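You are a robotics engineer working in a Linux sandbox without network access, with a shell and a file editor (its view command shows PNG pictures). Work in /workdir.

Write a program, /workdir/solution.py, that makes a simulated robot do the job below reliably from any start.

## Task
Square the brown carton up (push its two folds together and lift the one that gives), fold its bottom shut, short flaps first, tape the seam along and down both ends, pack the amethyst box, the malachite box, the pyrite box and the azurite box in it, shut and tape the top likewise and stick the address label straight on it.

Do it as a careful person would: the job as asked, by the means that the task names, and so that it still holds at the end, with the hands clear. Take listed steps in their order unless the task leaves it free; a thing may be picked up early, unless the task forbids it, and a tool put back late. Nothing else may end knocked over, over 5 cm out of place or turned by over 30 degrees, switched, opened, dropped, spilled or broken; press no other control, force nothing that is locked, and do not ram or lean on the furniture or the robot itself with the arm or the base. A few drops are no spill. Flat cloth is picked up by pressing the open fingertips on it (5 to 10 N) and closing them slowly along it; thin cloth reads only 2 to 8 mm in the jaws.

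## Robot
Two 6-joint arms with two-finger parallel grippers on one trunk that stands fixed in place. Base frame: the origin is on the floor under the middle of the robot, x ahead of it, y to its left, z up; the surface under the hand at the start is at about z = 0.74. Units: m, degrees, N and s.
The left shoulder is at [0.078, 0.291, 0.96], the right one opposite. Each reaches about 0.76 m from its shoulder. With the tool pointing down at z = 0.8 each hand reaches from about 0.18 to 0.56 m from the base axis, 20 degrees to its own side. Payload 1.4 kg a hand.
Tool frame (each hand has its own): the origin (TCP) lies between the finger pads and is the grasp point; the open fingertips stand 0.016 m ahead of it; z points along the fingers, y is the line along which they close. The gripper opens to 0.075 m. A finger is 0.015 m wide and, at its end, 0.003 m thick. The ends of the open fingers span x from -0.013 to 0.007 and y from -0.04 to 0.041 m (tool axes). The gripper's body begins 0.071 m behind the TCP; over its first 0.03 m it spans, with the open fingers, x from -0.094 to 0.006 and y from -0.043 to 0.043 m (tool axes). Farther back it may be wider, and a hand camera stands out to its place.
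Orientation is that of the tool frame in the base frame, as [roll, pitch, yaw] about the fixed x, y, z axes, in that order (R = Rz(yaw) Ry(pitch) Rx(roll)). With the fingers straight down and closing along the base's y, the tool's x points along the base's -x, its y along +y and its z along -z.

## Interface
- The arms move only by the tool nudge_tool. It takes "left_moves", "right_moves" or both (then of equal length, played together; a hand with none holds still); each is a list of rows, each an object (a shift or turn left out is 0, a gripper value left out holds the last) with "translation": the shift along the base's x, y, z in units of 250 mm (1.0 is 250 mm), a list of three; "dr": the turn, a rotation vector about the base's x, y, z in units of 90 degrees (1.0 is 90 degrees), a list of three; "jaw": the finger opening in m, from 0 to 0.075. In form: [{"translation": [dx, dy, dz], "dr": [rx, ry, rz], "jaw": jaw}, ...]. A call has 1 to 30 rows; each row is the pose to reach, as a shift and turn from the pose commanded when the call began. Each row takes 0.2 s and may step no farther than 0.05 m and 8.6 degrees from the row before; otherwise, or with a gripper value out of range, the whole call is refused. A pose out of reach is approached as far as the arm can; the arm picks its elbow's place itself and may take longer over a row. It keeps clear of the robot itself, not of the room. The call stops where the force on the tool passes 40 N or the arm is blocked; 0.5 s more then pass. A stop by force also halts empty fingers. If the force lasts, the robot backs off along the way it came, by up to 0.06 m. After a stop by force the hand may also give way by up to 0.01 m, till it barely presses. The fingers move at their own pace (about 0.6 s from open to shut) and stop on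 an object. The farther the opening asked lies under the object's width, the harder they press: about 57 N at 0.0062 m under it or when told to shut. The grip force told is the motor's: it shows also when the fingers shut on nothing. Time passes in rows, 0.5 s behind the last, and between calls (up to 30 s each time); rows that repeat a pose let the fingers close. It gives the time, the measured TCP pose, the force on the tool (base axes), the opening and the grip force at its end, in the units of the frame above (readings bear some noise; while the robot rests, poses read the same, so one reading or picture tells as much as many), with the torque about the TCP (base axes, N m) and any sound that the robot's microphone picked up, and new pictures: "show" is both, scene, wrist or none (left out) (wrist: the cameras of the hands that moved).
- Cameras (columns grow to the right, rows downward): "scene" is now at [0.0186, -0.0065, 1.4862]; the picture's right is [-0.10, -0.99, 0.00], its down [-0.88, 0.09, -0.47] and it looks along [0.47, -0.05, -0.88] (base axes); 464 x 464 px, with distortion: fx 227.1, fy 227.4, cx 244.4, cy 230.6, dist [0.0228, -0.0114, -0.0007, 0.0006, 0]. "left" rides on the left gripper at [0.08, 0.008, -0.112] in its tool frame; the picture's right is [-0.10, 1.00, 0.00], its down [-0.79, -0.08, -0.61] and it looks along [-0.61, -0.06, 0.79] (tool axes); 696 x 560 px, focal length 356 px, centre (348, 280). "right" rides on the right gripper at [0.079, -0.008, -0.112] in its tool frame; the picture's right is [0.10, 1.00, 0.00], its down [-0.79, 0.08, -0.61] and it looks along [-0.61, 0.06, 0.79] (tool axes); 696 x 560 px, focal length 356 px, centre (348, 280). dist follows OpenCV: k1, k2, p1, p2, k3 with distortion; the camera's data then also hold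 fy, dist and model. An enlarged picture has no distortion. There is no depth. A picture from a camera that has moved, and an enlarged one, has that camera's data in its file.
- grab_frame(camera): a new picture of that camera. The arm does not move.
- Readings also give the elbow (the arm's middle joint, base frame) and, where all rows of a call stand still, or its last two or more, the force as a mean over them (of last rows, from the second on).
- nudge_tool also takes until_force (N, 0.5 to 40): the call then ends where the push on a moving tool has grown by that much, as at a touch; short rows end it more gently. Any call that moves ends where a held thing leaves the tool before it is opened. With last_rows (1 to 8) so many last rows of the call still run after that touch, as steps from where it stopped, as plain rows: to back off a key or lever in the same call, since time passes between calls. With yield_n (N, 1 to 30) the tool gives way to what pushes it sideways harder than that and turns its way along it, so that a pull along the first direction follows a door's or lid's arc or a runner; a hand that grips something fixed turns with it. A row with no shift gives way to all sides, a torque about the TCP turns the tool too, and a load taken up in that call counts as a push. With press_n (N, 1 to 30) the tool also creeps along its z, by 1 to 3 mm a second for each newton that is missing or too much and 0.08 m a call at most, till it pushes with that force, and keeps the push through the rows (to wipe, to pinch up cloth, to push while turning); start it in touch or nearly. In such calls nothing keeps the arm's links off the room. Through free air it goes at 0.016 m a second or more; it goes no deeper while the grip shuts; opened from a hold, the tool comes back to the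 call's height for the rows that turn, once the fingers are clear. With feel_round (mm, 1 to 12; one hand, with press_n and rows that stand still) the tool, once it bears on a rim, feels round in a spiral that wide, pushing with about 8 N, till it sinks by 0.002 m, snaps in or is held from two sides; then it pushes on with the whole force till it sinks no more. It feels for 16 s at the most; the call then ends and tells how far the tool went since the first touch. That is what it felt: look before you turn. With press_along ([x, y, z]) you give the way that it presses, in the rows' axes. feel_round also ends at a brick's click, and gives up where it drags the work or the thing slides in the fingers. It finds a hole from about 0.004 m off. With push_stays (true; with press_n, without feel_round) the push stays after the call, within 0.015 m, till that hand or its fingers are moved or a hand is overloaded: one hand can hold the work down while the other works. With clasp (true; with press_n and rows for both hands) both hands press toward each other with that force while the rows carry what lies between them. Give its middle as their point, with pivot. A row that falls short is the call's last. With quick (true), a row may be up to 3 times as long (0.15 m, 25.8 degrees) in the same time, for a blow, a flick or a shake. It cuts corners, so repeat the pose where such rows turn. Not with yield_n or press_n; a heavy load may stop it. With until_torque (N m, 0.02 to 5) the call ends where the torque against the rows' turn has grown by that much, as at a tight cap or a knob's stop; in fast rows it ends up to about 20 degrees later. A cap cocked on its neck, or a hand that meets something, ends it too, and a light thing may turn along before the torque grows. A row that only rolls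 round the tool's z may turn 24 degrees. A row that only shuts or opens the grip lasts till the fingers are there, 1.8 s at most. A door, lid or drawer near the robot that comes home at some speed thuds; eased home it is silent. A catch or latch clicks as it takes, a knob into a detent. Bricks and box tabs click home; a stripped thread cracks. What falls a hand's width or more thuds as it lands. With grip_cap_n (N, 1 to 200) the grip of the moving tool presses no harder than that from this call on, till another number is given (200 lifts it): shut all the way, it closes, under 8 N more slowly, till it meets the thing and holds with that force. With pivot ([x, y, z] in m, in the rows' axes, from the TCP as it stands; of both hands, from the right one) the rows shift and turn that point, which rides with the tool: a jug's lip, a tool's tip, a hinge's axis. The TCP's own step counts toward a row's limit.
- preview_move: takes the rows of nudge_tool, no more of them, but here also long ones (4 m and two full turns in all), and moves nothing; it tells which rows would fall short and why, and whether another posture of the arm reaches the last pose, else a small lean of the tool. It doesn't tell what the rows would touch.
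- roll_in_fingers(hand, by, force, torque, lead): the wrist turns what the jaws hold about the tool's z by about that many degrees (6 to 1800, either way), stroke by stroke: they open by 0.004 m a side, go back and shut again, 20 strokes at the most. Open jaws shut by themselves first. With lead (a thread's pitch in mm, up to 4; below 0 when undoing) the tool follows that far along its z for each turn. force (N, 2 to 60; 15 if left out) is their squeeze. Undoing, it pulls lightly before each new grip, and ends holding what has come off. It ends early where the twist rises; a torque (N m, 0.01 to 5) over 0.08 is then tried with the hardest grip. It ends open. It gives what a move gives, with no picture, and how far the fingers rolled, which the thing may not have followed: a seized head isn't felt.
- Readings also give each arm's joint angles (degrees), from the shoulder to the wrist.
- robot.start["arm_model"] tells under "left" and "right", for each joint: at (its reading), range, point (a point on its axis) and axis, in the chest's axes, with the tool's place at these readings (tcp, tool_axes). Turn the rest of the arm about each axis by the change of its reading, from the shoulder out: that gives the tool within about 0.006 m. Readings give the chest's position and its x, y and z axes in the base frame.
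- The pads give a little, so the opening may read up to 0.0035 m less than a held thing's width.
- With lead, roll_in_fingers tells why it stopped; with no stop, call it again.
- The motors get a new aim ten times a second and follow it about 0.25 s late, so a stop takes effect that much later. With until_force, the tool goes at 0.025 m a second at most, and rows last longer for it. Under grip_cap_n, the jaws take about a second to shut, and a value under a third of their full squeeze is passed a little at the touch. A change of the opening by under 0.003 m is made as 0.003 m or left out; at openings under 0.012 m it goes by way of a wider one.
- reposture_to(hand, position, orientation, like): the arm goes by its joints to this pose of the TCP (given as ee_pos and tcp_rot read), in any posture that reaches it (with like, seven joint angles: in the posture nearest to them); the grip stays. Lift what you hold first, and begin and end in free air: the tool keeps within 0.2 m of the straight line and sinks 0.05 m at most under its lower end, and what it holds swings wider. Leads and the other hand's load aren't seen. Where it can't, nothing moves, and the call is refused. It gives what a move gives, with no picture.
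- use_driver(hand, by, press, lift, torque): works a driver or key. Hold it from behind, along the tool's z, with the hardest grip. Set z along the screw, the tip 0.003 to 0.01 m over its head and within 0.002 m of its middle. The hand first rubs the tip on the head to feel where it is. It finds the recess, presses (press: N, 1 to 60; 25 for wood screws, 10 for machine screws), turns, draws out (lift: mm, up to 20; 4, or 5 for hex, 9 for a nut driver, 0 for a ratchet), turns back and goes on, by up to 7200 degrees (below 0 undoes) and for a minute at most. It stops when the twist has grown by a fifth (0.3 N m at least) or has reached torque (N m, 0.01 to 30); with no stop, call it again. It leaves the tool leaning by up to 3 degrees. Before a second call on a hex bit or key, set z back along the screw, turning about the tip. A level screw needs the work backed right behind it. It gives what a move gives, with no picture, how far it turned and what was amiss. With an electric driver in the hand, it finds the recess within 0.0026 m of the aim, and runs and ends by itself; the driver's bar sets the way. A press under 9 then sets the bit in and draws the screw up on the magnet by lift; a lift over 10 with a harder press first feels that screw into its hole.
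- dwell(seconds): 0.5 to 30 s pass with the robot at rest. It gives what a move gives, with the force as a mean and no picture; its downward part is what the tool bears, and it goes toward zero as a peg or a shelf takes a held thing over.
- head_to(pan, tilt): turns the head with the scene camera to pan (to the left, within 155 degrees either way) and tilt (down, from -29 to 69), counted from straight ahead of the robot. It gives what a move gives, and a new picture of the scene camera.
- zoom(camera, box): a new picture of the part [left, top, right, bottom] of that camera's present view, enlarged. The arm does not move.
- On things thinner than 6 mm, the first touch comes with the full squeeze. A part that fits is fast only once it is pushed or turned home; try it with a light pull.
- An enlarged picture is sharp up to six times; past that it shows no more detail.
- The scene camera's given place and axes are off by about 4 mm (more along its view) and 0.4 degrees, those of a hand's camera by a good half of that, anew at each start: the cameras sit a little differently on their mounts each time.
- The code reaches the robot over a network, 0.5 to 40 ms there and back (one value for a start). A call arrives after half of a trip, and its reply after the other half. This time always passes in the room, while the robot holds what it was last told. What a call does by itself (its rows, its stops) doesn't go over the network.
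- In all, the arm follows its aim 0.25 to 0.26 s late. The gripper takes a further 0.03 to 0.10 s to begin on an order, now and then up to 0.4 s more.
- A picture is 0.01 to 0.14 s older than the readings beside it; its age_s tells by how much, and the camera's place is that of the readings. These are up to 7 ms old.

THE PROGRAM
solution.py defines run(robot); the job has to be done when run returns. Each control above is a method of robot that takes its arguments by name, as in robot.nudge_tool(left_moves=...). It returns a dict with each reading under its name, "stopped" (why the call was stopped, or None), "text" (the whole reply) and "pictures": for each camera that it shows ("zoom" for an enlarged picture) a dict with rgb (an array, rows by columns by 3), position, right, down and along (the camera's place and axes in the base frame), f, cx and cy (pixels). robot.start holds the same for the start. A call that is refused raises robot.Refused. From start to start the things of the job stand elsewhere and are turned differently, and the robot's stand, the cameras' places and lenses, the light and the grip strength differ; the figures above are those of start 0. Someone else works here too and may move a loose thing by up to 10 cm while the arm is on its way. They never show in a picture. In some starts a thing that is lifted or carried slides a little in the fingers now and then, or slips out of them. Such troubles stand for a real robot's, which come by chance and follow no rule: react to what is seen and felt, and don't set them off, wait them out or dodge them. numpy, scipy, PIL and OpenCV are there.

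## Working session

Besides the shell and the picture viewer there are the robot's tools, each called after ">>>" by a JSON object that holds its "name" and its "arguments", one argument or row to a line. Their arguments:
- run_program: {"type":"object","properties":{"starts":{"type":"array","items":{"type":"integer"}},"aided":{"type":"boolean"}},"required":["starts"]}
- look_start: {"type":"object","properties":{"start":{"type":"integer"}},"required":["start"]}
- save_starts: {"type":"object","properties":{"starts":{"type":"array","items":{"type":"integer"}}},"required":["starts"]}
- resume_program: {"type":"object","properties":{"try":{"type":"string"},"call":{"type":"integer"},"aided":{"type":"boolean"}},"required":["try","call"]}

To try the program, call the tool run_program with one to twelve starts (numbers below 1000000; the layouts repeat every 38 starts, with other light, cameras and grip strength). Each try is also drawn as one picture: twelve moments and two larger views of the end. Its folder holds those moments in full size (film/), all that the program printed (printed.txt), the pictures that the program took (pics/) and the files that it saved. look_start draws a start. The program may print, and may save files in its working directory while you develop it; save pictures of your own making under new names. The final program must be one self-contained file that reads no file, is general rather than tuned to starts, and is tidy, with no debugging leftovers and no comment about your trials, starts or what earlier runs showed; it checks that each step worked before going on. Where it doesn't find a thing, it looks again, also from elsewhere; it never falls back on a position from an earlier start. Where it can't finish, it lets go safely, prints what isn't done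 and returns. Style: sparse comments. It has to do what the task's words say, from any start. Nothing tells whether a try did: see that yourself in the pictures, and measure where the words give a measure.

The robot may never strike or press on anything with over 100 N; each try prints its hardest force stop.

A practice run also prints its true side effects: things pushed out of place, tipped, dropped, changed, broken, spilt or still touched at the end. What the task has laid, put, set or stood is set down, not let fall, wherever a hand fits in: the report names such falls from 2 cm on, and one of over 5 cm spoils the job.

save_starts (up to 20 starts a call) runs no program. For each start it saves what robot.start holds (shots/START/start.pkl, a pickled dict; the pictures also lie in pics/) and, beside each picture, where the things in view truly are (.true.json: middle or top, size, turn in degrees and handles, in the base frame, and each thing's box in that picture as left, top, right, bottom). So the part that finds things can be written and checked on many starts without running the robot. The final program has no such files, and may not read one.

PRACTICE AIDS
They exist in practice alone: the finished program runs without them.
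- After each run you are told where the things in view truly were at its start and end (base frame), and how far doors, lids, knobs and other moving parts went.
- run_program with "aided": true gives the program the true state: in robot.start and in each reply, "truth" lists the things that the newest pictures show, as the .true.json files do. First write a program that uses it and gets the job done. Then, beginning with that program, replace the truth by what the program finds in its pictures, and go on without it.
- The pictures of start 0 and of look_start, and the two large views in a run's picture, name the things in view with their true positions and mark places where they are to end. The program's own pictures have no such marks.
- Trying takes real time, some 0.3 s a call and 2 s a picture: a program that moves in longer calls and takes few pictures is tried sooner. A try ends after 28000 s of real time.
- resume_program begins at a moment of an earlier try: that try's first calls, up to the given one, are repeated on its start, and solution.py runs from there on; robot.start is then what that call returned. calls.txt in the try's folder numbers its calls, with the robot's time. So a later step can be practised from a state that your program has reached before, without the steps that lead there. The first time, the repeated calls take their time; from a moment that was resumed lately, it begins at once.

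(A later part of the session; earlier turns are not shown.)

>>> {"name": "run_program", "arguments": {
  "starts": [0],
  "aided": true
}}

```text
start 0: the program ran to its end; ended at 8 s after 8 calls; force stops 0; side effects: none; picture: runs/004_start0/film.png
truly, at the start (base frame, m): brown carton middle [0.355, -0.125, 0.742], turned -83.0 degrees; amethyst box middle [0.255, 0.045, 0.757], turned -91.0 degrees; brown carton inside top [0.313, -0.13, 0.813], turned -83.0 degrees; malachite box middle [0.302, 0.14, 0.757], turned 43.0 degrees; pyrite box middle [0.398, 0.086, 0.757], turned -17.0 degrees; azurite box middle [0.509, 0.182, 0.757], turned -46.0 degrees; address label middle [0.527, -0.007, 0.815], turned -74.0 degrees; brown carton left bottom flap middle [0.271, -0.1, 0.748], turned to 0.0 degrees (shut 90.0, open 0.0); brown carton left wall middle [0.351, -0.09, 0.748], turned to 2.0 degrees (shut 90.0, open 0.0); brown carton front bottom flap middle [0.272, -0.135, 0.742], turned to 0.0 degrees (shut 90.0, open 0.0); brown carton left top flap middle [0.43, -0.079, 0.748], turned to 0.0 degrees (shut 90.0, open 0.0); brown carton front top flap middle [0.438, -0.114, 0.742], turned to 0.0 degrees (shut 90.0, open 0.0); brown carton back bottom flap middle [0.29, -0.274, 0.751], turned to 0.0 degrees (shut 90.0, open 0.0); brown carton back wall middle [0.373, -0.263, 0.751], turned to 178.0 degrees (shut 90.0, open 0.0); brown carton back top flap middle [0.457, -0.252, 0.751], turned to 0.0 degrees (shut 90.0, open 0.0); label feeder middle [0.552, 0.0, 0.777], turned -74.0 degrees
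truly, at the end (base frame, m): brown carton middle [0.355, -0.125, 0.742], turned -83.0 degrees; amethyst box middle [0.255, 0.045, 0.757], turned -91.0 degrees; brown carton inside top [0.313, -0.13, 0.813], turned -83.0 degrees; malachite box middle [0.302, 0.14, 0.757], turned 43.0 degrees; pyrite box middle [0.398, 0.086, 0.757], turned -17.0 degrees; azurite box middle [0.509, 0.182, 0.757], turned -46.0 degrees; address label middle [0.527, -0.007, 0.815], turned -74.0 degrees; brown carton right bottom flap middle [0.299, -0.308, 0.744], turned to -0.0 degrees (shut 90.0, open 0.0); brown carton back bottom flap middle [0.29, -0.274, 0.751], turned to 0.0 degrees (shut 90.0, open 0.0); brown carton back wall middle [0.373, -0.263, 0.751], turned to 178.0 degrees (shut 90.0, open 0.0)
truly, parts that move: brown carton left bottom flap turns from 90 (shut) to 0 (open) degrees: 0 at the start, 0 to 0 on the way, 0 at the end; brown carton left wall turns from 90 (shut) to 0 (open) degrees: 2 at the start, 2 to 2 on the way, 2 at the end; brown carton front bottom flap turns from 90 (shut) to 0 (open) degrees: 0 at the start, 0 to 0 on the way, 0 at the end; brown carton left top flap turns from 90 (shut) to 0 (open) degrees: 0 at the start, 0 to 0 on the way, 0 at the end; brown carton front top flap turns from 90 (shut) to 0 (open) degrees: 0 at the start, 0 to 0 on the way, 0 at the end; brown carton back bottom flap turns from 90 (shut) to 0 (open) degrees: 0 at the start, 0 to 0 on the way, 0 at the end; brown carton back wall turns from 90 (shut) to 0 (open) degrees: 178 at the start, 178 to 178 on the way, 178 at the end; brown carton back top flap turns from 90 (shut) to 0 (open) degrees: 0 at the start, 0 to 0 on the way, 0 at the end
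and cy of its own
{'position': array([ 0.0311, -0.0108,  1.5009]), 'right': array([-0.1387, -0.9903,  0.    ]), 'down': array([-0.7594,  0.1064, -0.6419]), 'along': array([ 0.6357, -0.089 , -0.7668]), 'f': 756.4, 'cx': 81.2, 'cy': 365.9, 'age_s': 0.03, 'rgb': (464, 464, 3)}
2.91 times; it has an f, cx and cy of its own
{'position': array([ 0.0311, -0.0108,  1.5009]), 'right': array([-0.1387, -0.9903,  0.    ]), 'down': array([-0.7594,  0.1064, -0.6419]), 'along': array([ 0.6357, -0.0891, -0.7668]), 'f': 661.5, 'cx': 418.3, 'cy': 146.8, 'age_s': 0.037, 'rgb': (464, 464, 3)}
2.92 times; it has an f, cx and cy of its own
{'position': array([ 0.0311, -0.0108,  1.5009]), 'right': array([-0.1387, -0.9903,  0.    ]), 'down': array([-0.7593,  0.1064, -0.6419]), 'along': array([ 0.6357, -0.0891, -0.7668]), 'f': 662.2, 'cx': 71.3, 'cy': 89.0, 'age_s': 0.047, 'rgb': (464, 464, 3)}
[{'name': 'brown carton', 'centre': [0.355, -0.125, 0.742], 'size': [0.21, 0.096, 0.004], 'yaw': -83.0, 'tilt': 0, 'foot_top_z': [0.74, 0.743]}, {'name': 'amethyst box', 'centre': [0.255, 0.045, 0.757], 'size': [0.062, 0.046, 0.034], 'yaw': -91.0, 'tilt': 0, 'foot_top_z': [0.74, 0.774]}, {'name': 'brown carton inside', 'top': [0.313, -0.13, 0.813], 'size': [0.198, 0.128], 'yaw': -83.0}, {'name': 'malachite box', 'centre': [0.302, 0.14, 0.757], 'size': [0.062, 0.046, 0.034], 'yaw': 43.0, 'tilt': 0, 'foot_top_z': [0.74, 0.774]}, {'name': 'pyrite box', 'centre': [0.398, 0.086, 0.757], 'size': [0.062, 0.046, 0.034], 'yaw': -17.0, 'tilt': 0, 'foot_top_z': [0.74, 0.774]}, {'name': 'azurite box', 'centre': [0.509, 0.182, 0.757], 'size': [0.062, 0.046, 0.034], 'yaw': -46.0, 'tilt': 0, 'foot_top_z': [0.74, 0.774]}, {'name': 'address label', 'centre': [0.527, -0.007, 0.815], 'size': [0.076, 0.114, 0.0], 'yaw': -74.0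, 'tilt': 0, 'foot_top_z': [0.814, 0.816]}, {'name': 'brown carton right bottom flap', 'centre': [0.299, -0.308, 0.744], 'handles': [[0.269, -0.29, 0.743]], 'moves': 'turns', 'axis': [-0.13, 0.99, -0.03], 'pivot': [0.334, -0.304, 0.744], 'now': -0.0, 'shut_open': [90.0, 0.0]}, {'name': 'brown carton back bottom flap', 'centre': [0.29, -0.274, 0.751], 'handles': [[0.268, -0.311, 0.751]], 'moves': 'turns', 'axis': [0.13, -0.99, 0.0], 'pivot': [0.326, -0.269, 0.751], 'now': 0.0, 'shut_open': [90.0, 0.0]}, {'name': 'brown carton back wall', 'centre': [0.373, -0.263, 0.751], 'moves': 'turns', 'axis': [-0.99, -0.13, 0.0], 'pivot': [0.387, -0.367, 0.749], 'now': 178.0, 'shut_open': [90.0, 0.0]}]
```

View /workdir/runs/004_start0/film.png

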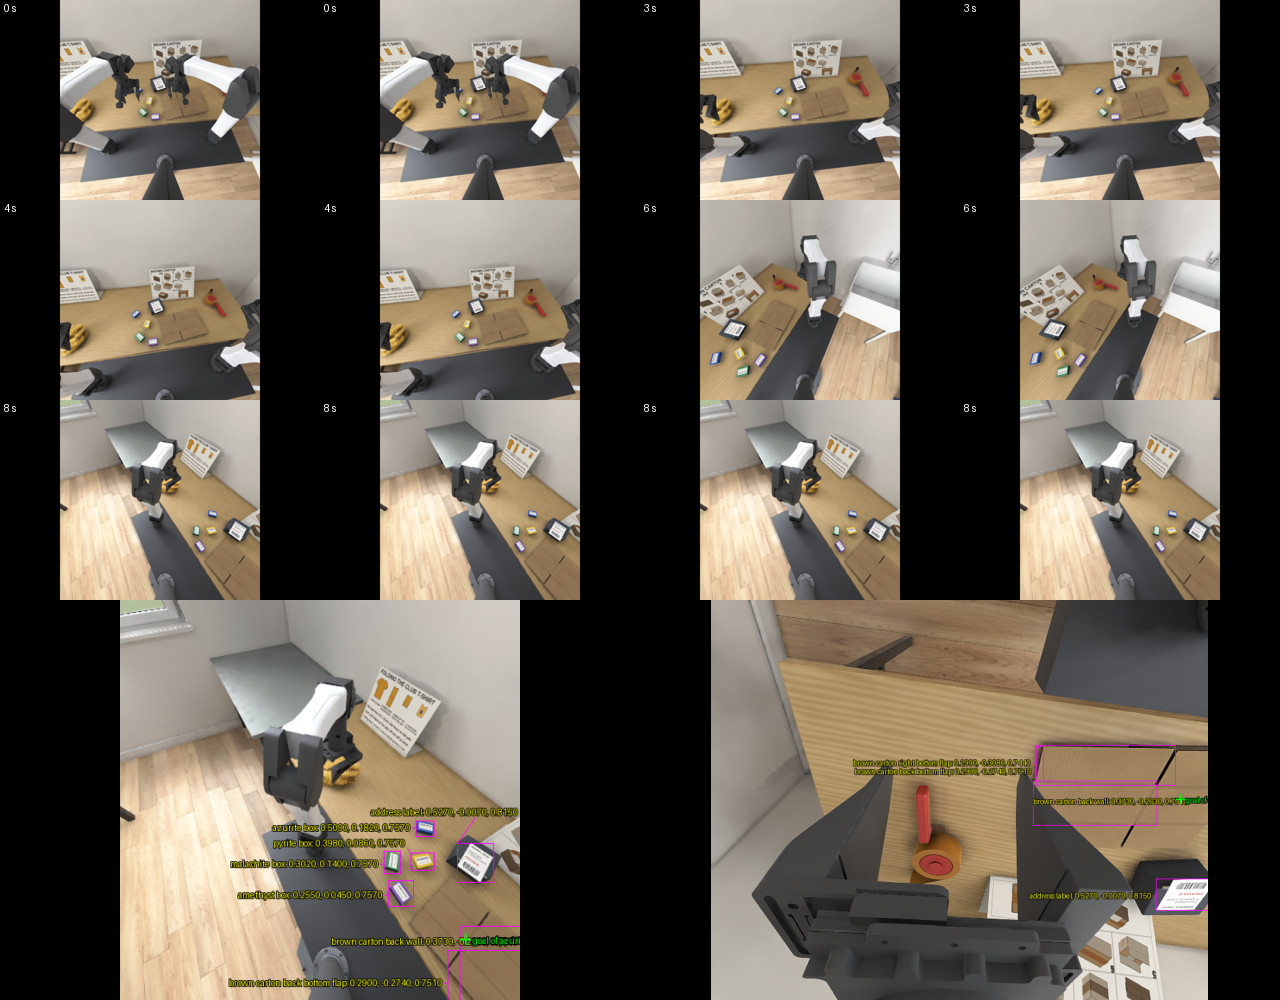

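```bash
cd /workdir/runs/004_start0; ls . pics film; cat calls.txt | cut -c1-200; head -40 printed.txt | cut -c1-300
```

```text
.:
calls.txt
film
film.png
pics
printed.txt
solution.py

film:
00_0s.png
01_0s.png
02_3s.png
03_3s.png
04_4s.png
05_4s.png
06_6s.png
07_6s.png
08_8s.png
09_8s.png
10_8s.png
11_8s.png

pics:
000_left.json
000_left.png
000_right.json
000_right.png
000_scene.json
000_scene.png
001_left.json
001_left.png
001_right.json
001_right.png
001_scene.json
001_scene.png
002_scene.json
002_scene.png
003_zoom.json
003_zoom.png
004_zoom.json
004_zoom.png
005_zoom.json
005_zoom.png
006_zoom.json
006_zoom.png
007_scene.json
007_scene.png
008_scene.json
008_scene.png
1 2.8 s nudge_tool
2 4.0 s head_to
3 4.0 s zoom
4 4.0 s zoom
5 4.0 s zoom
6 4.0 s zoom
7 5.7 s head_to
8 8.1 s head_to
t: 2.8
left_ee_pos: [0.1915, 0.4419, 1.0295]
left_tcp_rot: [179.5, -0.7, -179.9]
left_force: [-0.3, -0.3, -0.1]
left_wrist_torque: [0.05, 0.03, 0.0]
left_width: 0.075
left_grasp_force: 0.0
left_joint angles: [-38.3, -8.9, 0.0, 101.6, 87.5, 90.9, -38.2]
left_elbow: [0.044, 0.2871, 1.221]
left hand out of reach, approached as far as the arm can: row 11 (row 11: joint 4 at its end (1 is at the shoulder); short by 0.03 m and 0.0 degrees)
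right_ee_pos: [0.1829, -0.4964, 1.0298]
right_tcp_rot: [-179.5, -1.2, 179.9]
right_force: [0.2, 1.9, -1.9]
right_wrist_torque: [-0.04, 0.0, -0.04]
right_width: 0.075
right_grasp_force: 0.0
right_joint angles: [-48.9, -1.9, 0.0, 95.3, 87.0, 91.2, -48.8]
right_elbow: [0.067, -0.3079, 1.2239]
left joints allow a turn about the tool's z of: [20.0, -110.0]
right joints allow a turn about the tool's z of: [160.0, -50.0]
chest position: [-0.0002, -0.0001, 0.96]
chest axes: [[1.0, 0.0, 0.0], [0.0, 1.0, 0.0], [0.0, 0.0, 1.0]]
head pan, tilt: [-5.8, 61.9]
dict_keys(['stopped', 'text', 't', 'left_ee_pos', 'left_tcp_rot', 'left_force', 'left_wrist_torque', 'left_width', 'left_grasp_force', 'left_joint angles', 'left_elbow', 'left hand out of reach, approached as far as the arm can', 'right_ee_pos', 'right_tcp_rot', 'right_force', 'right_wrist_torque', 
t: 4.0
left_ee_pos: [0.1917, 0.4418, 1.0295]
left_tcp_rot: [179.5, -0.7, -179.9]
left_force: [0.0, -0.1, -1.5]
left_wrist_torque: [0.01, 0.01, -0.01]
left_width: 0.075
left_grasp_force: 0.1
left_joint angles: [-38.3, -8.9, 0.0, 101.6, 87.5, 90.8, -38.2]
left_elbow: [0.044, 0.2871, 1.221]
right_ee_pos: [0.1835, -0.4967, 1.0305]
right_tcp_rot: [-179.4, -1.1, 179.9]
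right_force: [-0.8, 0.1, -1.2]
right_wrist_torque: [-0.06, -0.04, 0.02]
right_width: 0.075
right_grasp_force: 0.1
right_joint angles: [-48.8, -1.9, 0.0, 95.2, 87.0, 91.2, -48.8]
```

View /workdir/runs/004_start0/pics/004_zoom.png

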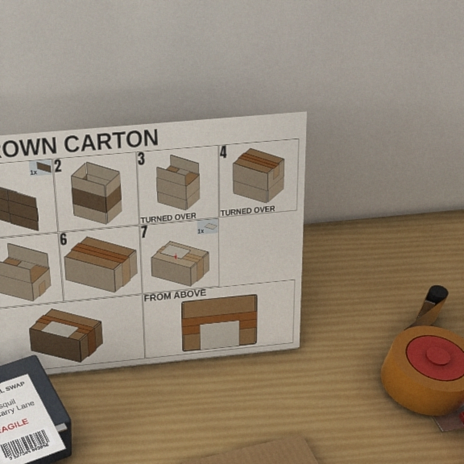

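View /workdir/runs/004_start0/pics/006_zoom.png

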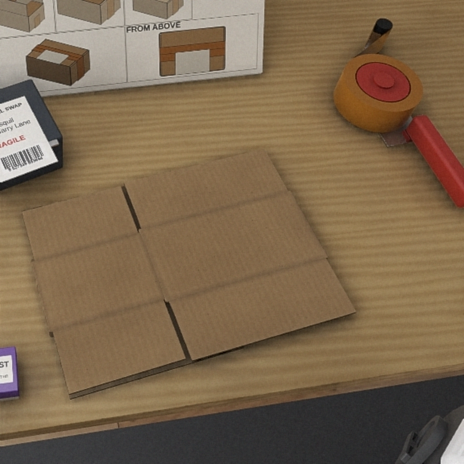

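View /workdir/runs/004_start0/pics/001_right.png

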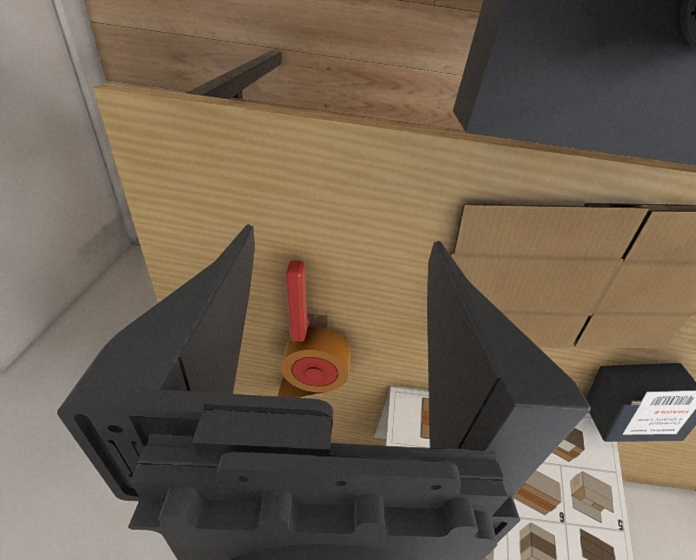

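```bash
cd /workdir; cat > solution.py <<'E'
import numpy as np
def proj(p,P):
    d=np.array(P)-p['position']
    z=d@p['along']
    return p['cx']+p['f']*(d@p['right'])/z, p['cy']+p['f']*(d@p['down'])/z
def run(robot):
    s=robot.start
    L=np.array(s['left_ee_pos']);R=np.array(s['right_ee_pos'])
    dl=np.array([0.22,0.5,1.0])-L; dr=np.array([0.2,-0.6,1.0])-R
    n=14
    r=robot.nudge_tool(left_moves=[{'translation':list(dl*(i+1)/n/0.25)} for i in range(n)],right_moves=[{'translation':list(dr*(i+1)/n/0.25)} for i in range(n)],show='scene')
    p=r['pictures']['scene']
    print(r.get('truth'))
    for P,h in (([0.464,-0.506,0.77],50),([0.55,-0.506,0.77],39),([0.586,0.12,0.8],39),([0.75,-0.15,0.85],60),([0.75,-0.10,0.85],39),([0.75,-0.22,0.85],39),([0.43,-0.2,0.74],70)):
        u,v=proj(p,P)
        r=robot.zoom(camera='scene',box=[int(u-h),int(v-h),int(u+h),int(v+h)])
        print(r['text'])
    # hand camera over the gun
    R=np.array(r['right_ee_pos']) if 'right_ee_pos' in r else np.array([0.2,-0.6,1.0])
    d=np.array([0.45,-0.5,0.93])-R
    r=robot.nudge_tool(right_moves=[{'translation':list(d*(i+1)/n/0.25)} for i in range(n)],show='wrist')
    print(r['text']); print(r.get('truth'))
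    d=np.array([0.15,0,0])
    r=robot.nudge_tool(right_moves=[{'translation':list(d*(i+1)/n/0.25)} for i in range(n)],show='wrist')
    print(r['text'])
    d=np.array([0.0,0.12,-0.05])
    r=robot.nudge_tool(right_moves=[{'translation':list(d*(i+1)/n/0.25)} for i in range(n)],show='wrist')
    print(r['text'])
    d=np.array([-0.08,-0.24,0])
    r=robot.nudge_tool(right_moves=[{'translation':list(d*(i+1)/n/0.25)} for i in range(n)],show='wrist')
    print(r['text'])
E
```

```text
(no output)
```

>>> {"name": "run_program", "arguments": {
  "starts": [18],
  "aided": true
}}

```text
start 18: the program ran to its end; ended at 14 s after 12 calls; force stops 0; side effects: none; picture: runs/005_start18/film.png
truly, at the start (base frame, m): brown carton middle [0.43, -0.135, 0.742], turned -90.0 degrees; amethyst box middle [0.468, 0.256, 0.757], turned 0.0 degrees; brown carton inside top [0.387, -0.135, 0.813], turned -90.0 degrees; malachite box middle [0.389, 0.128, 0.757], turned 64.0 degrees; pyrite box middle [0.597, -0.036, 0.757], turned -70.0 degrees; azurite box middle [0.346, 0.264, 0.757], turned -10.0 degrees; address label middle [0.56, 0.12, 0.815], turned -90.0 degrees; brown carton right bottom flap middle [0.35, -0.31, 0.744], turned to -0.0 degrees (shut 90.0, open 0.0); brown carton back bottom flap middle [0.346, -0.275, 0.751], turned to 0.0 degrees (shut 90.0, open 0.0); label feeder middle [0.586, 0.12, 0.777], turned -90.0 degrees; red tape gun middle [0.464, -0.506, 0.769], turned 10.0 degrees; brown carton right wall middle [0.43, -0.31, 0.744], turned to 2.0 degrees (shut 90.0, open 0.0); brown carton back wall middle [0.43, -0.275, 0.751], turned to 178.0 degrees (shut 90.0, open 0.0); brown carton left bottom flap middle [0.35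, -0.1, 0.748], turned to 0.0 degrees (shut 90.0, open 0.0); brown carton left wall middle [0.43, -0.1, 0.748], turned to 2.0 degrees (shut 90.0, open 0.0); brown carton back top flap middle [0.513, -0.275, 0.751], turned to 0.0 degrees (shut 90.0, open 0.0)
truly, at the end (base frame, m): brown carton middle [0.43, -0.135, 0.742], turned -90.0 degrees; amethyst box middle [0.468, 0.256, 0.757], turned 0.0 degrees; brown carton inside top [0.387, -0.135, 0.813], turned -90.0 degrees; malachite box middle [0.389, 0.128, 0.757], turned 64.0 degrees; pyrite box middle [0.597, -0.036, 0.757], turned -70.0 degrees; azurite box middle [0.346, 0.264, 0.757], turned -10.0 degrees; address label middle [0.56, 0.12, 0.815], turned -90.0 degrees; red tape gun middle [0.464, -0.506, 0.769], turned 10.0 degrees; brown carton right bottom flap middle [0.35, -0.31, 0.744], turned to -0.0 degrees (shut 90.0, open 0.0); brown carton right wall middle [0.43, -0.31, 0.744], turned to 2.0 degrees (shut 90.0, open 0.0); brown carton right top flap middle [0.51, -0.31, 0.744], turned to -0.0 degrees (shut 90.0, open 0.0); brown carton back bottom flap middle [0.346, -0.275, 0.751], turned to 0.0 degrees (shut 90.0, open 0.0); brown carton back wall middle [0.43, -0.275, 0.751], turned to 178.0 degrees (shut 90.0, open 0.0); brown carton back top flap middle [0.513, -0.275, 0.751], turned to 0.0 degrees (shut 90.0, open 0.0)
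truly, parts that move: brown carton right bottom flap turns from 90 (shut) to 0 (open) degrees: -0 at the start, -0 to -0 on the way, -0 at the end; brown carton back bottom flap turns from 90 (shut) to 0 (open) degrees: 0 at the start, 0 to 0 on the way, 0 at the end; brown carton right wall turns from 90 (shut) to 0 (open) degrees: 2 at the start, 2 to 2 on the way, 2 at the end; brown carton back wall turns from 90 (shut) to 0 (open) degrees: 178 at the start, 178 to 178 on the way, 178 at the end; brown carton left bottom flap turns from 90 (shut) to 0 (open) degrees: 0 at the start, 0 to 0 on the way, 0 at the end; brown carton left wall turns from 90 (shut) to 0 (open) degrees: 2 at the start, 2 to 2 on the way, 2 at the end; brown carton back top flap turns from 90 (shut) to 0 (open) degrees: 0 at the start, 0 to 0 on the way, 0 at the end; brown carton right top flap turns from 90 (shut) to 0 (open) degrees: -0 at the start, -0 to -0 on the way, -0 at the end
], 'now': 0.0, 'shut_open': [90.0, 0.0]}]
t: 7.7
left_ee_pos: [0.2197, 0.5006, 0.9998]
left_tcp_rot: [179.3, 0.1, -180.0]
left_force: [-0.2, -1.8, -0.4]
left_wrist_torque: [0.06, 0.0, 0.0]
left_width: 0.075
left_grasp_force: 0.0
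left_joint angles: [-44.3, 2.7, 0.0, 97.4, 79.5, 90.4, -44.3]
left_elbow: [0.083, 0.322, 1.2242]
right_ee_pos: [0.4529, -0.4998, 0.9309]
right_tcp_rot: [-179.0, 0.3, -180.0]
right_force: [-7.0, 3.0, -2.7]
right_wrist_torque: [-0.02, -0.06, -0.01]
right_width: 0.075
right_grasp_force: 0.2
right_joint angles: [-24.3, 53.2, 0.0, 38.3, 87.8, 90.8, -24.3]
right_elbow: [0.2709, -0.3949, 1.1179]
right hand out of reach, approached as far as the arm can: row 1 (row 1: joint 4 at its end (1 is at the shoulder); short by 0.008 m and 0.0 degrees)
right joints allow a turn about the tool's z of: [10.0, -90.0]
chest position: [-0.0, 0.0, 0.9602]
chest axes: [[1.0, 0.0, 0.0], [0.0, 1.0, 0.0], [0.0, 0.0, 1.0]]
head pan, tilt: [-2.9, 55.2]
t: 11.1
left_ee_pos: [0.2198, 0.5007, 0.9999]
left_tcp_rot: [179.3, 0.1, -180.0]
left_force: [-0.6, -0.7, -1.3]
left_wrist_torque: [0.05, -0.01, 0.03]
left_width: 0.075
left_grasp_force: 0.0
left_joint angles: [-44.3, 2.7, 0.0, 97.3, 79.5, 90.4, -44.3]
left_elbow: [0.083, 0.323, 1.2241]
right_ee_pos: [0.452, -0.3791, 0.8771]
right_tcp_rot: [-179.6, -0.6, -180.0]
right_force: [3.3, -0.2, 0.3]
right_wrist_torque: [0.03, 0.04, 0.01]
right_width: 0.075
right_grasp_force: 0.0
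right_joint angles: [-10.1, 41.9, 0.0, 70.9, 67.7, 90.5, -10.1]
right_elbow: [0.253, -0.3341, 1.157]
right joints allow a turn about the tool's z of: [130.0, -110.0]
chest position: [-0.0, 0.0, 0.9602]
chest axes: [[1.0, 0.0, 0.0], [0.0, 1.0, 0.0], [0.0, 0.0, 1.0]]
head pan, tilt: [-2.9, 55.2]
t: 14.4
left_ee_pos: [0.2198, 0.5007, 0.9999]
left_tcp_rot: [179.3, 0.1, -180.0]
left_force: [-0.4, -0.1, 0.2]
left_wrist_torque: [0.06, 0.01, 0.0]
left_width: 0.075
left_grasp_force: 0.1
left_joint angles: [-44.3, 2.7, 0.0, 97.3, 79.5, 90.4, -44.3]
left_elbow: [0.083, 0.323, 1.2241]
right_ee_pos: [0.373, -0.6195, 0.8807]
right_tcp_rot: [-178.6, 0.0, 179.9]
right_force: [-3.1, 1.3, -1.3]
right_wrist_torque: [-0.04, 0.0, 0.0]
right_width: 0.075
right_grasp_force: 0.0
right_joint angles: [-41.5, 50.3, 0.0, 55.2, 73.6, 91.0, -41.4]
right_elbow: [0.2269, -0.448, 1.1289]
right joints allow a turn about the tool's z of: [160.0, -70.0]
chest position: [-0.0, 0.0, 0.9602]
chest axes: [[1.0, 0.0, 0.0], [0.0, 1.0, 0.0], [0.0, 0.0, 1.0]]
head pan, tilt: [-2.9, 55.2]
```

```bash
mkdir -p /workdir/tools; cd /workdir; cat > tools/mont.py <<'E'
#!/usr/bin/env python3
"""mont.py out.png cols width files..."""
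import sys,os
from PIL import Image, ImageDraw
out,cols,w=sys.argv[1],int(sys.argv[2]),int(sys.argv[3])
fs=sys.argv[4:]
ims=[Image.open(f).convert('RGB') for f in fs]
ims=[i.resize((w,int(i.height*w/i.width)),Image.LANCZOS) for i in ims]
h=max(i.height for i in ims)
rows=(len(ims)+cols-1)//cols
M=Image.new('RGB',(cols*w,rows*h))
d=ImageDraw.Draw(M)
for k,i in enumerate(ims):
    M.paste(i,((k%cols)*w,(k//cols)*h))
    d.text(((k%cols)*w+3,(k//cols)*h+3),os.path.basename(fs[k])[:-4],fill=(255,255,0))
M.save(out)
E
chmod +x tools/mont.py; cd runs/005_start18/pics; ls *.png; ../../../tools/mont.py /tmp/m.png 3 464 00[2-7]_zoom.png; ../../../tools/mont.py /tmp/m2.png 2 696 009_right.png 01*_right.png
```

```text
000_left.png
000_right.png
000_scene.png
001_scene.png
002_zoom.png
003_zoom.png
004_zoom.png
005_zoom.png
006_zoom.png
007_zoom.png
008_zoom.png
009_right.png
010_right.png
011_right.png
013_right.png
```

View /tmp/m.png

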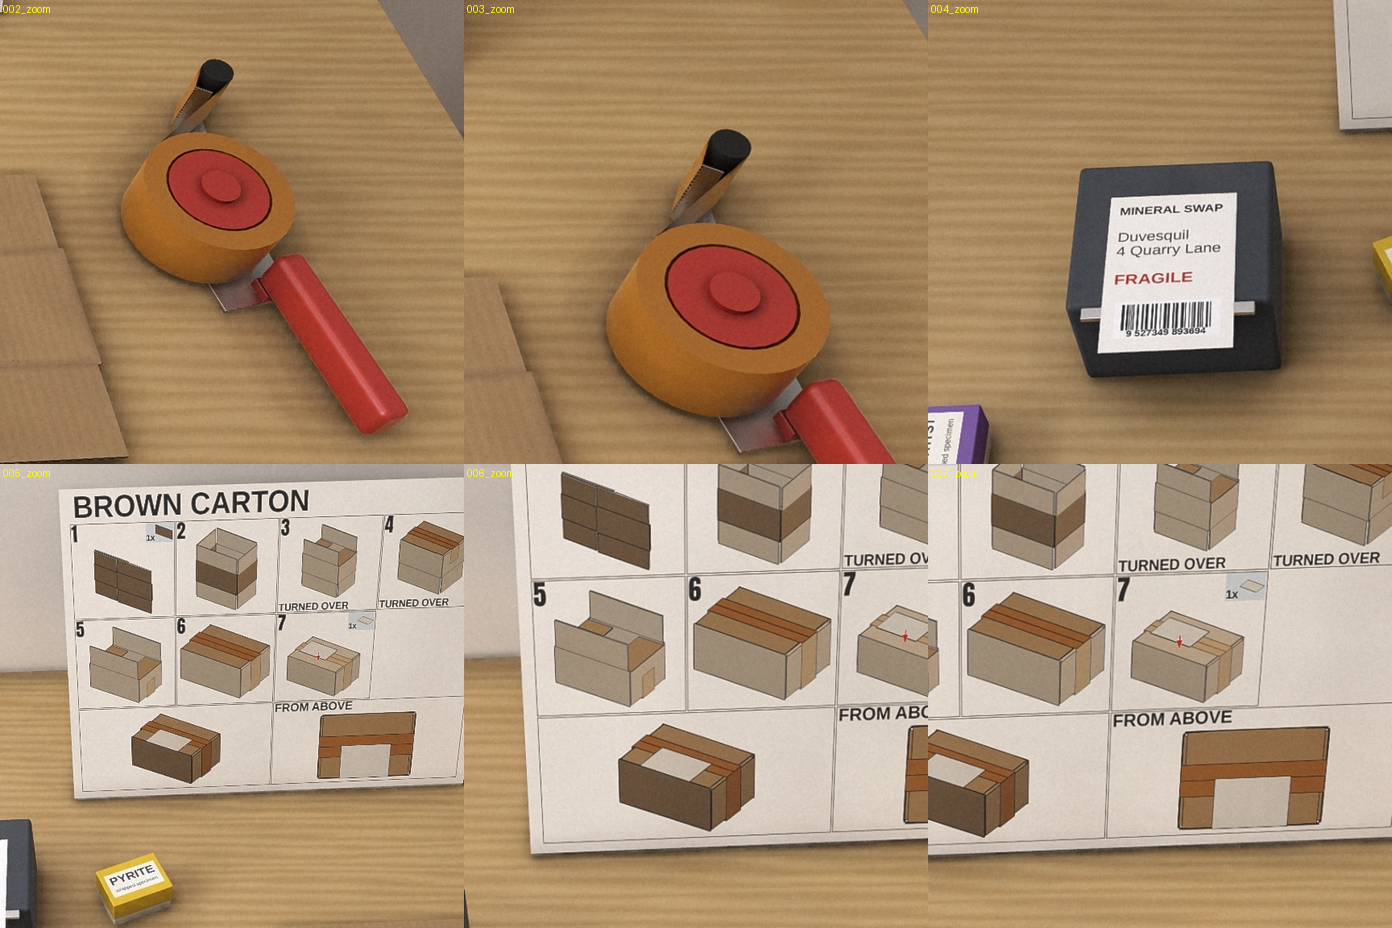

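View /tmp/m2.png

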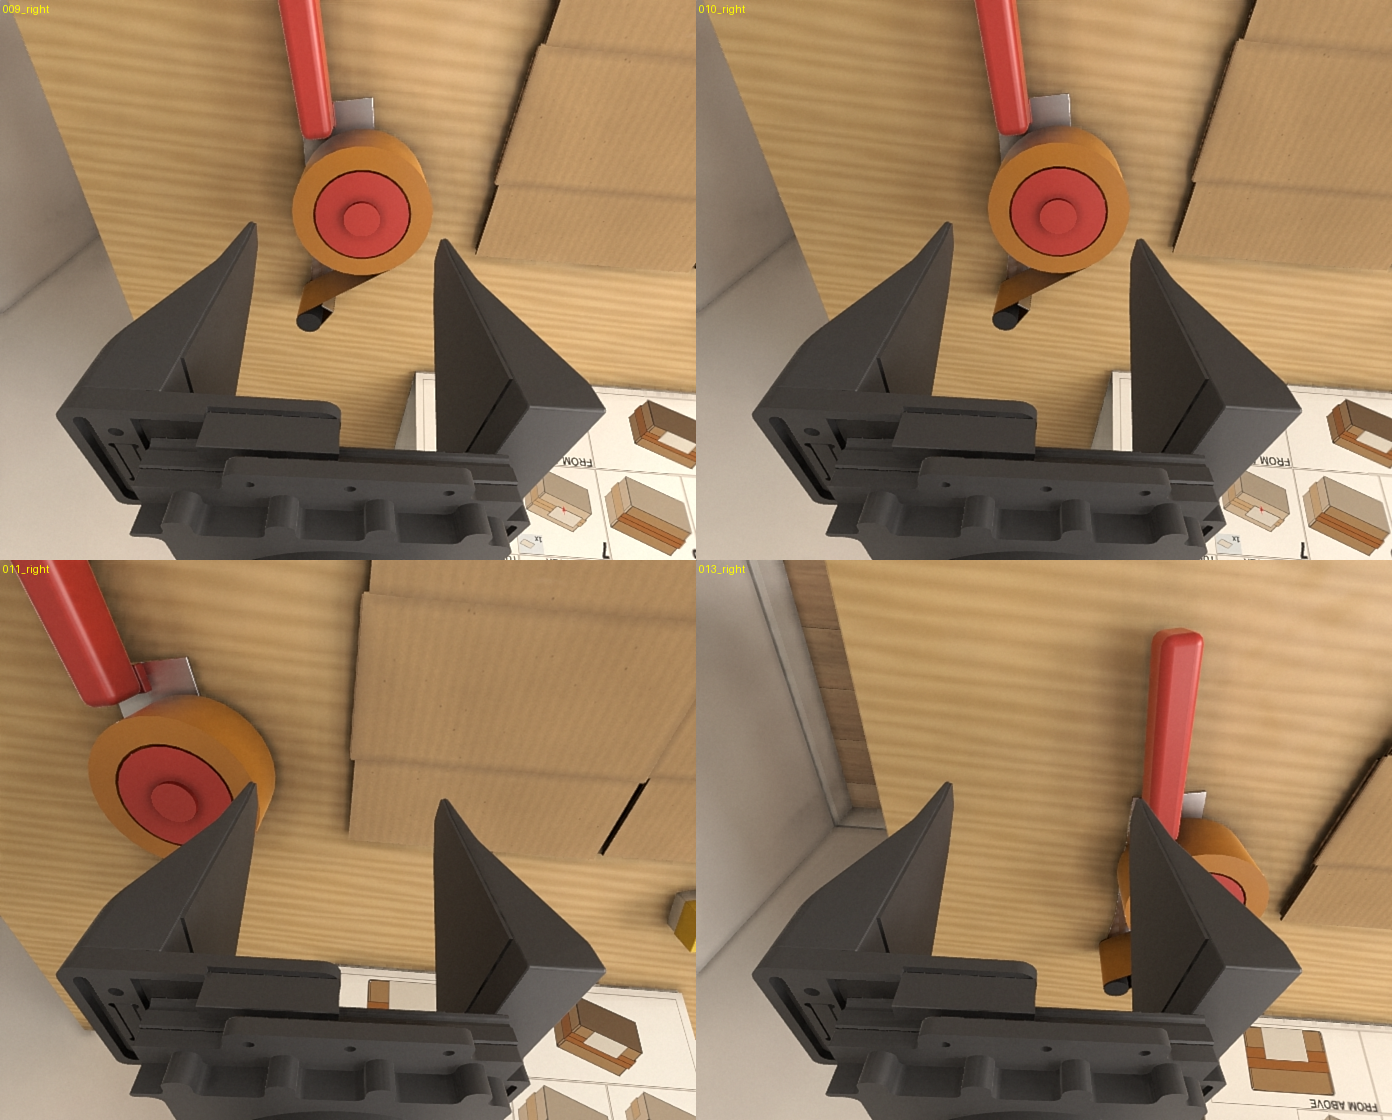

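```bash
mkdir -p /workdir/src /workdir/exp; cd /workdir; cat > src/a_kin.py <<'E'
import numpy as np
import cv2
from scipy.optimize import least_squares
from scipy.spatial.transform import Rotation

TABLE = 0.74
UP = np.array([0.0, 0.0, 1.0])
EX = np.array([1.0, 0.0, 0.0])
EY = np.array([0.0, 1.0, 0.0])


# ---------------------------------------------------------------- geometry

def vec(*a):
    return np.array(a, float)


def unit(v):
    v = np.asarray(v, float)
    return v / np.linalg.norm(v)


def rot(axis, deg):
    return Rotation.from_rotvec(unit(axis) * np.radians(deg)).as_matrix()


def rotvec(R):
    return Rotation.from_matrix(R).as_rotvec()


def from_rotvec(v):
    return Rotation.from_rotvec(v).as_matrix()


def angle_of(R):
    return np.degrees(np.linalg.norm(rotvec(R)))


def wrap(deg, period=360.0):
    return (deg + period / 2) % period - period / 2


def heading(deg):
    return vec(np.cos(np.radians(deg)), np.sin(np.radians(deg)), 0)


def yaw_of(v):
    return np.degrees(np.arctan2(v[1], v[0]))


def frame(z, y):
    """Tool axes with the fingers along z, closing as nearly as can be along y."""
    z = unit(z)
    y = unit(y - z * (z @ y))
    return np.column_stack([np.cross(y, z), y, z])


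def down(yaw=0.0, lean=0.0, side=0.0):
    """Fingers down, turned by yaw; lean swings the tips ahead, side swings them to the left."""
    return rot(UP, yaw) @ rot(EX, side) @ rot(EY, -lean) @ np.diag([-1.0, 1.0, -1.0])


# -------------------------------------------------------------- kinematics

UPPER, FORE, FORE_BEND, WRIST, TOOL_Z, TOOL_X = 0.264, 0.2522, 13.76, 0.0741, 0.166, 0.0445
LIMITS = np.array([[-148, 173], [-88, 118], [2, 175], [-88, 88], [2, 178], [-118, 118]], float)
SIDE = {'left': 1.0, 'right': -1.0}


def links(hand, q):
    """Shoulder, elbow, wrist, wrist centre, TCP and tool axes at six joint angles."""
    s = SIDE[hand]
    A = rot(UP, -s * q[0])
    shoulder = vec(0.06, 0.3 * s, 0.96) + A @ vec(0.02, 0, 0)
    elbow = shoulder + A @ rot(EY, q[1]) @ UP * UPPER
    wrist = elbow + A @ rot(EY, q[1] + q[2] - FORE_BEND) @ UP * FORE
    B = A @ rot(EY, q[1] + q[2] + q[3])
    centre = wrist + B @ UP * WRIST
    R = B @ rot(EX, -s * (q[4] - 90)) @ rot(UP, -s * q[5])
    return shoulder, elbow, wrist, centre, centre + R @ vec(TOOL_X, 0, TOOL_Z), R


def joints(hand, p, R):
    """Joint angles for a tool pose and how many degrees they keep from their ends (below 0: out of reach)."""
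    s = SIDE[hand]
    w = p - R @ vec(TOOL_X, 0, TOOL_Z) - vec(0.06, 0.3 * s, 0.96)
    az = np.arctan2(w[1], w[0])
    c, n = np.cos(az), np.sin(az)
    M = np.array([[c, n, 0], [-n, c, 0], [0, 0, 1]]) @ R
    pitch = np.arctan2(M[0, 2], M[2, 2])
    if pitch < -np.pi / 2:
        pitch += 2 * np.pi
    swing = np.arcsin(np.clip(M[1, 2], -1, 1))
    roll = np.arctan2(M[1, 0], M[1, 1])
    r = np.hypot(w[0], w[1]) - 0.02 - WRIST * np.sin(pitch)
    h = w[2] - WRIST * np.cos(pitch)
    d = np.hypot(r, h)
    bend = np.arccos(np.clip((d * d - UPPER ** 2 - FORE ** 2) / (2 * UPPER * FORE), -1, 1))
    q1 = np.degrees(np.arctan2(r, h) - np.arctan2(FORE * np.sin(bend), UPPER + FORE * np.cos(bend)))
    q2 = np.degrees(bend) + FORE_BEND
    q = vec(-s * np.degrees(az), q1, q2, np.degrees(pitch) - q1 - q2, 90 + s * np.degrees(swing), -s * np.degrees(roll))
    room = min((q - LIMITS[:, 0]).min(), (LIMITS[:, 1] - q).min(), (UPPER + FORE - 0.004 - d) * 1000)
    return q, room
E
cat > /tmp/t.py <<'E'
import sys; sys.path.insert(0,'/workdir/src')
from a_kin import *
import pickle
np.set_printoptions(precision=4,suppress=True)
for i in (0,2,7,14,18):
    s=pickle.load(open(f'/workdir/shots/{i}/start.pkl','rb'))
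    for h in ('left','right'):
        q=np.delete(np.array(s['arm_model'][h]['at']),2)
        L=links(h,q); R=Rotation.from_euler('xyz',s[h+'_tcp_rot'],degrees=True).as_matrix()
        print(i,h,L[4]-s[h+'_ee_pos'],np.degrees(rotvec(L[5]@R.T)),L[1]-s[h+'_elbow'],joints(h,np.array(s[h+'_ee_pos']),R)[0]-q)
for h in ('left','right'):
    q=vec(20,30,80,40,60,50); L=links(h,q); print(joints(h,L[4],L[5]))
    s=pickle.load(open(f'/workdir/shots/0/start.pkl','rb'))
    m=s['arm_model'][h]; T=np.eye(4)
    qq=np.insert(q,2,0)
    for k in range(7):
        if k==2: continue
        Rk=rot(m['axis'][k],qq[k]-m['at'][k]); pk=np.array(m['point'][k]); Tk=np.eye(4); Tk[:3,:3]=Rk; Tk[:3,3]=pk-Rk@pk; T=T@Tk
    print(T[:3,:3]@m['tcp']+T[:3,3]+[0,0,.96]-L[4], np.degrees(rotvec(T[:3,:3]@np.array(m['tool_axes']).T@L[5].T)))
E
python3 /tmp/t.py; pip list 2>/dev/null | head -40
```

```text
0 left [-0.0007  0.      0.0003] [ 0.0134 -0.0231  0.0196] [-0.0003  0.0003  0.0002] [-0.0686  0.1558 -0.1052 -0.0353 -0.0221 -0.0883]
0 right [-0.0005 -0.      0.0001] [ 0.0174  0.0321 -0.0255] [-0.0004 -0.0001 -0.0003] [-0.0206  0.0893 -0.092  -0.0156  0.0323 -0.0455]
2 left [-0.0007  0.0001  0.0003] [-0.0247  0.044  -0.0363] [ 0.      0.0002 -0.0003] [ 0.0763  0.0465  0.0048 -0.0974 -0.0168  0.1128]
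2 right [-0.0006  0.      0.0003] [-0.0291  0.0119  0.0112] [0.0006 0.0001 0.0002] [-0.0722  0.0591 -0.0156 -0.0724 -0.0117 -0.061 ]
7 left [-0.0004  0.      0.0002] [-0.0111  0.0222 -0.0453] [-0.0003 -0.0002  0.0003] [ 0.0405  0.0578 -0.0196 -0.0615 -0.0012  0.0858]
7 right [-0.0005 -0.0003  0.0003] [-0.0385 -0.0142 -0.0501] [-0.0003  0.      0.0004] [-0.012   0.1208 -0.0964 -0.0328 -0.0403 -0.062 ]
14 left [-0.0001  0.      0.0003] [-0.0356 -0.0437 -0.0466] [0.0005 0.0003 0.0004] [ 0.0333  0.0337  0.0383 -0.0557  0.0549  0.0795]
14 right [-0.0007 -0.0003  0.0003] [-0.0395 -0.0108  0.0268] [ 0.0001 -0.0001 -0.0002] [-0.0418  0.1577 -0.1204 -0.0477 -0.0393 -0.0157]
18 left [-0.0005 -0.0003  0.0001] [-0.0335 -0.0494 -0.01  ] [-0.0006  0.     -0.0001] [-0.0629  0.1325 -0.145   0.0703  0.0139 -0.0529]
18 right [-0.0007 -0.      0.0003] [0.019  0.0006 0.0161] [-0.     -0.0001  0.0002] [ 0.0759  0.1228 -0.0724 -0.0584  0.017   0.0919]
(array([20., 30., 80., 40., 60., 50.]), np.float64(48.0))
[ 0.0005  0.     -0.0001] [-0.0013  0.0065  0.0044]
(array([20., 30., 80., 40., 60., 50.]), np.float64(48.0))
[ 0.0006 -0.     -0.0001] [ 0.001  -0.0096 -0.0029]
```

```bash
cd /workdir; sed -i 's/0.0741, 0.166, 0.0445/0.0741, 0.1662, 0.044/' src/a_kin.py; python3 - <<'E'
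import pickle
from PIL import Image, ImageDraw
M=Image.new('RGB',(8*232,5*190))
d=ImageDraw.Draw(M)
for i in range(38):
    s=pickle.load(open(f'shots/{i}/start.pkl','rb'))
    im=Image.fromarray(s['pictures']['scene']['rgb']).crop((0,40,464,420)).resize((232,190),Image.LANCZOS)
    M.paste(im,((i%8)*232,(i//8)*190)); d.text(((i%8)*232+2,(i//8)*190+2),str(i),fill=(255,0,0))
M.save('/tmp/m.png')
E
```

```text
(no output)
```

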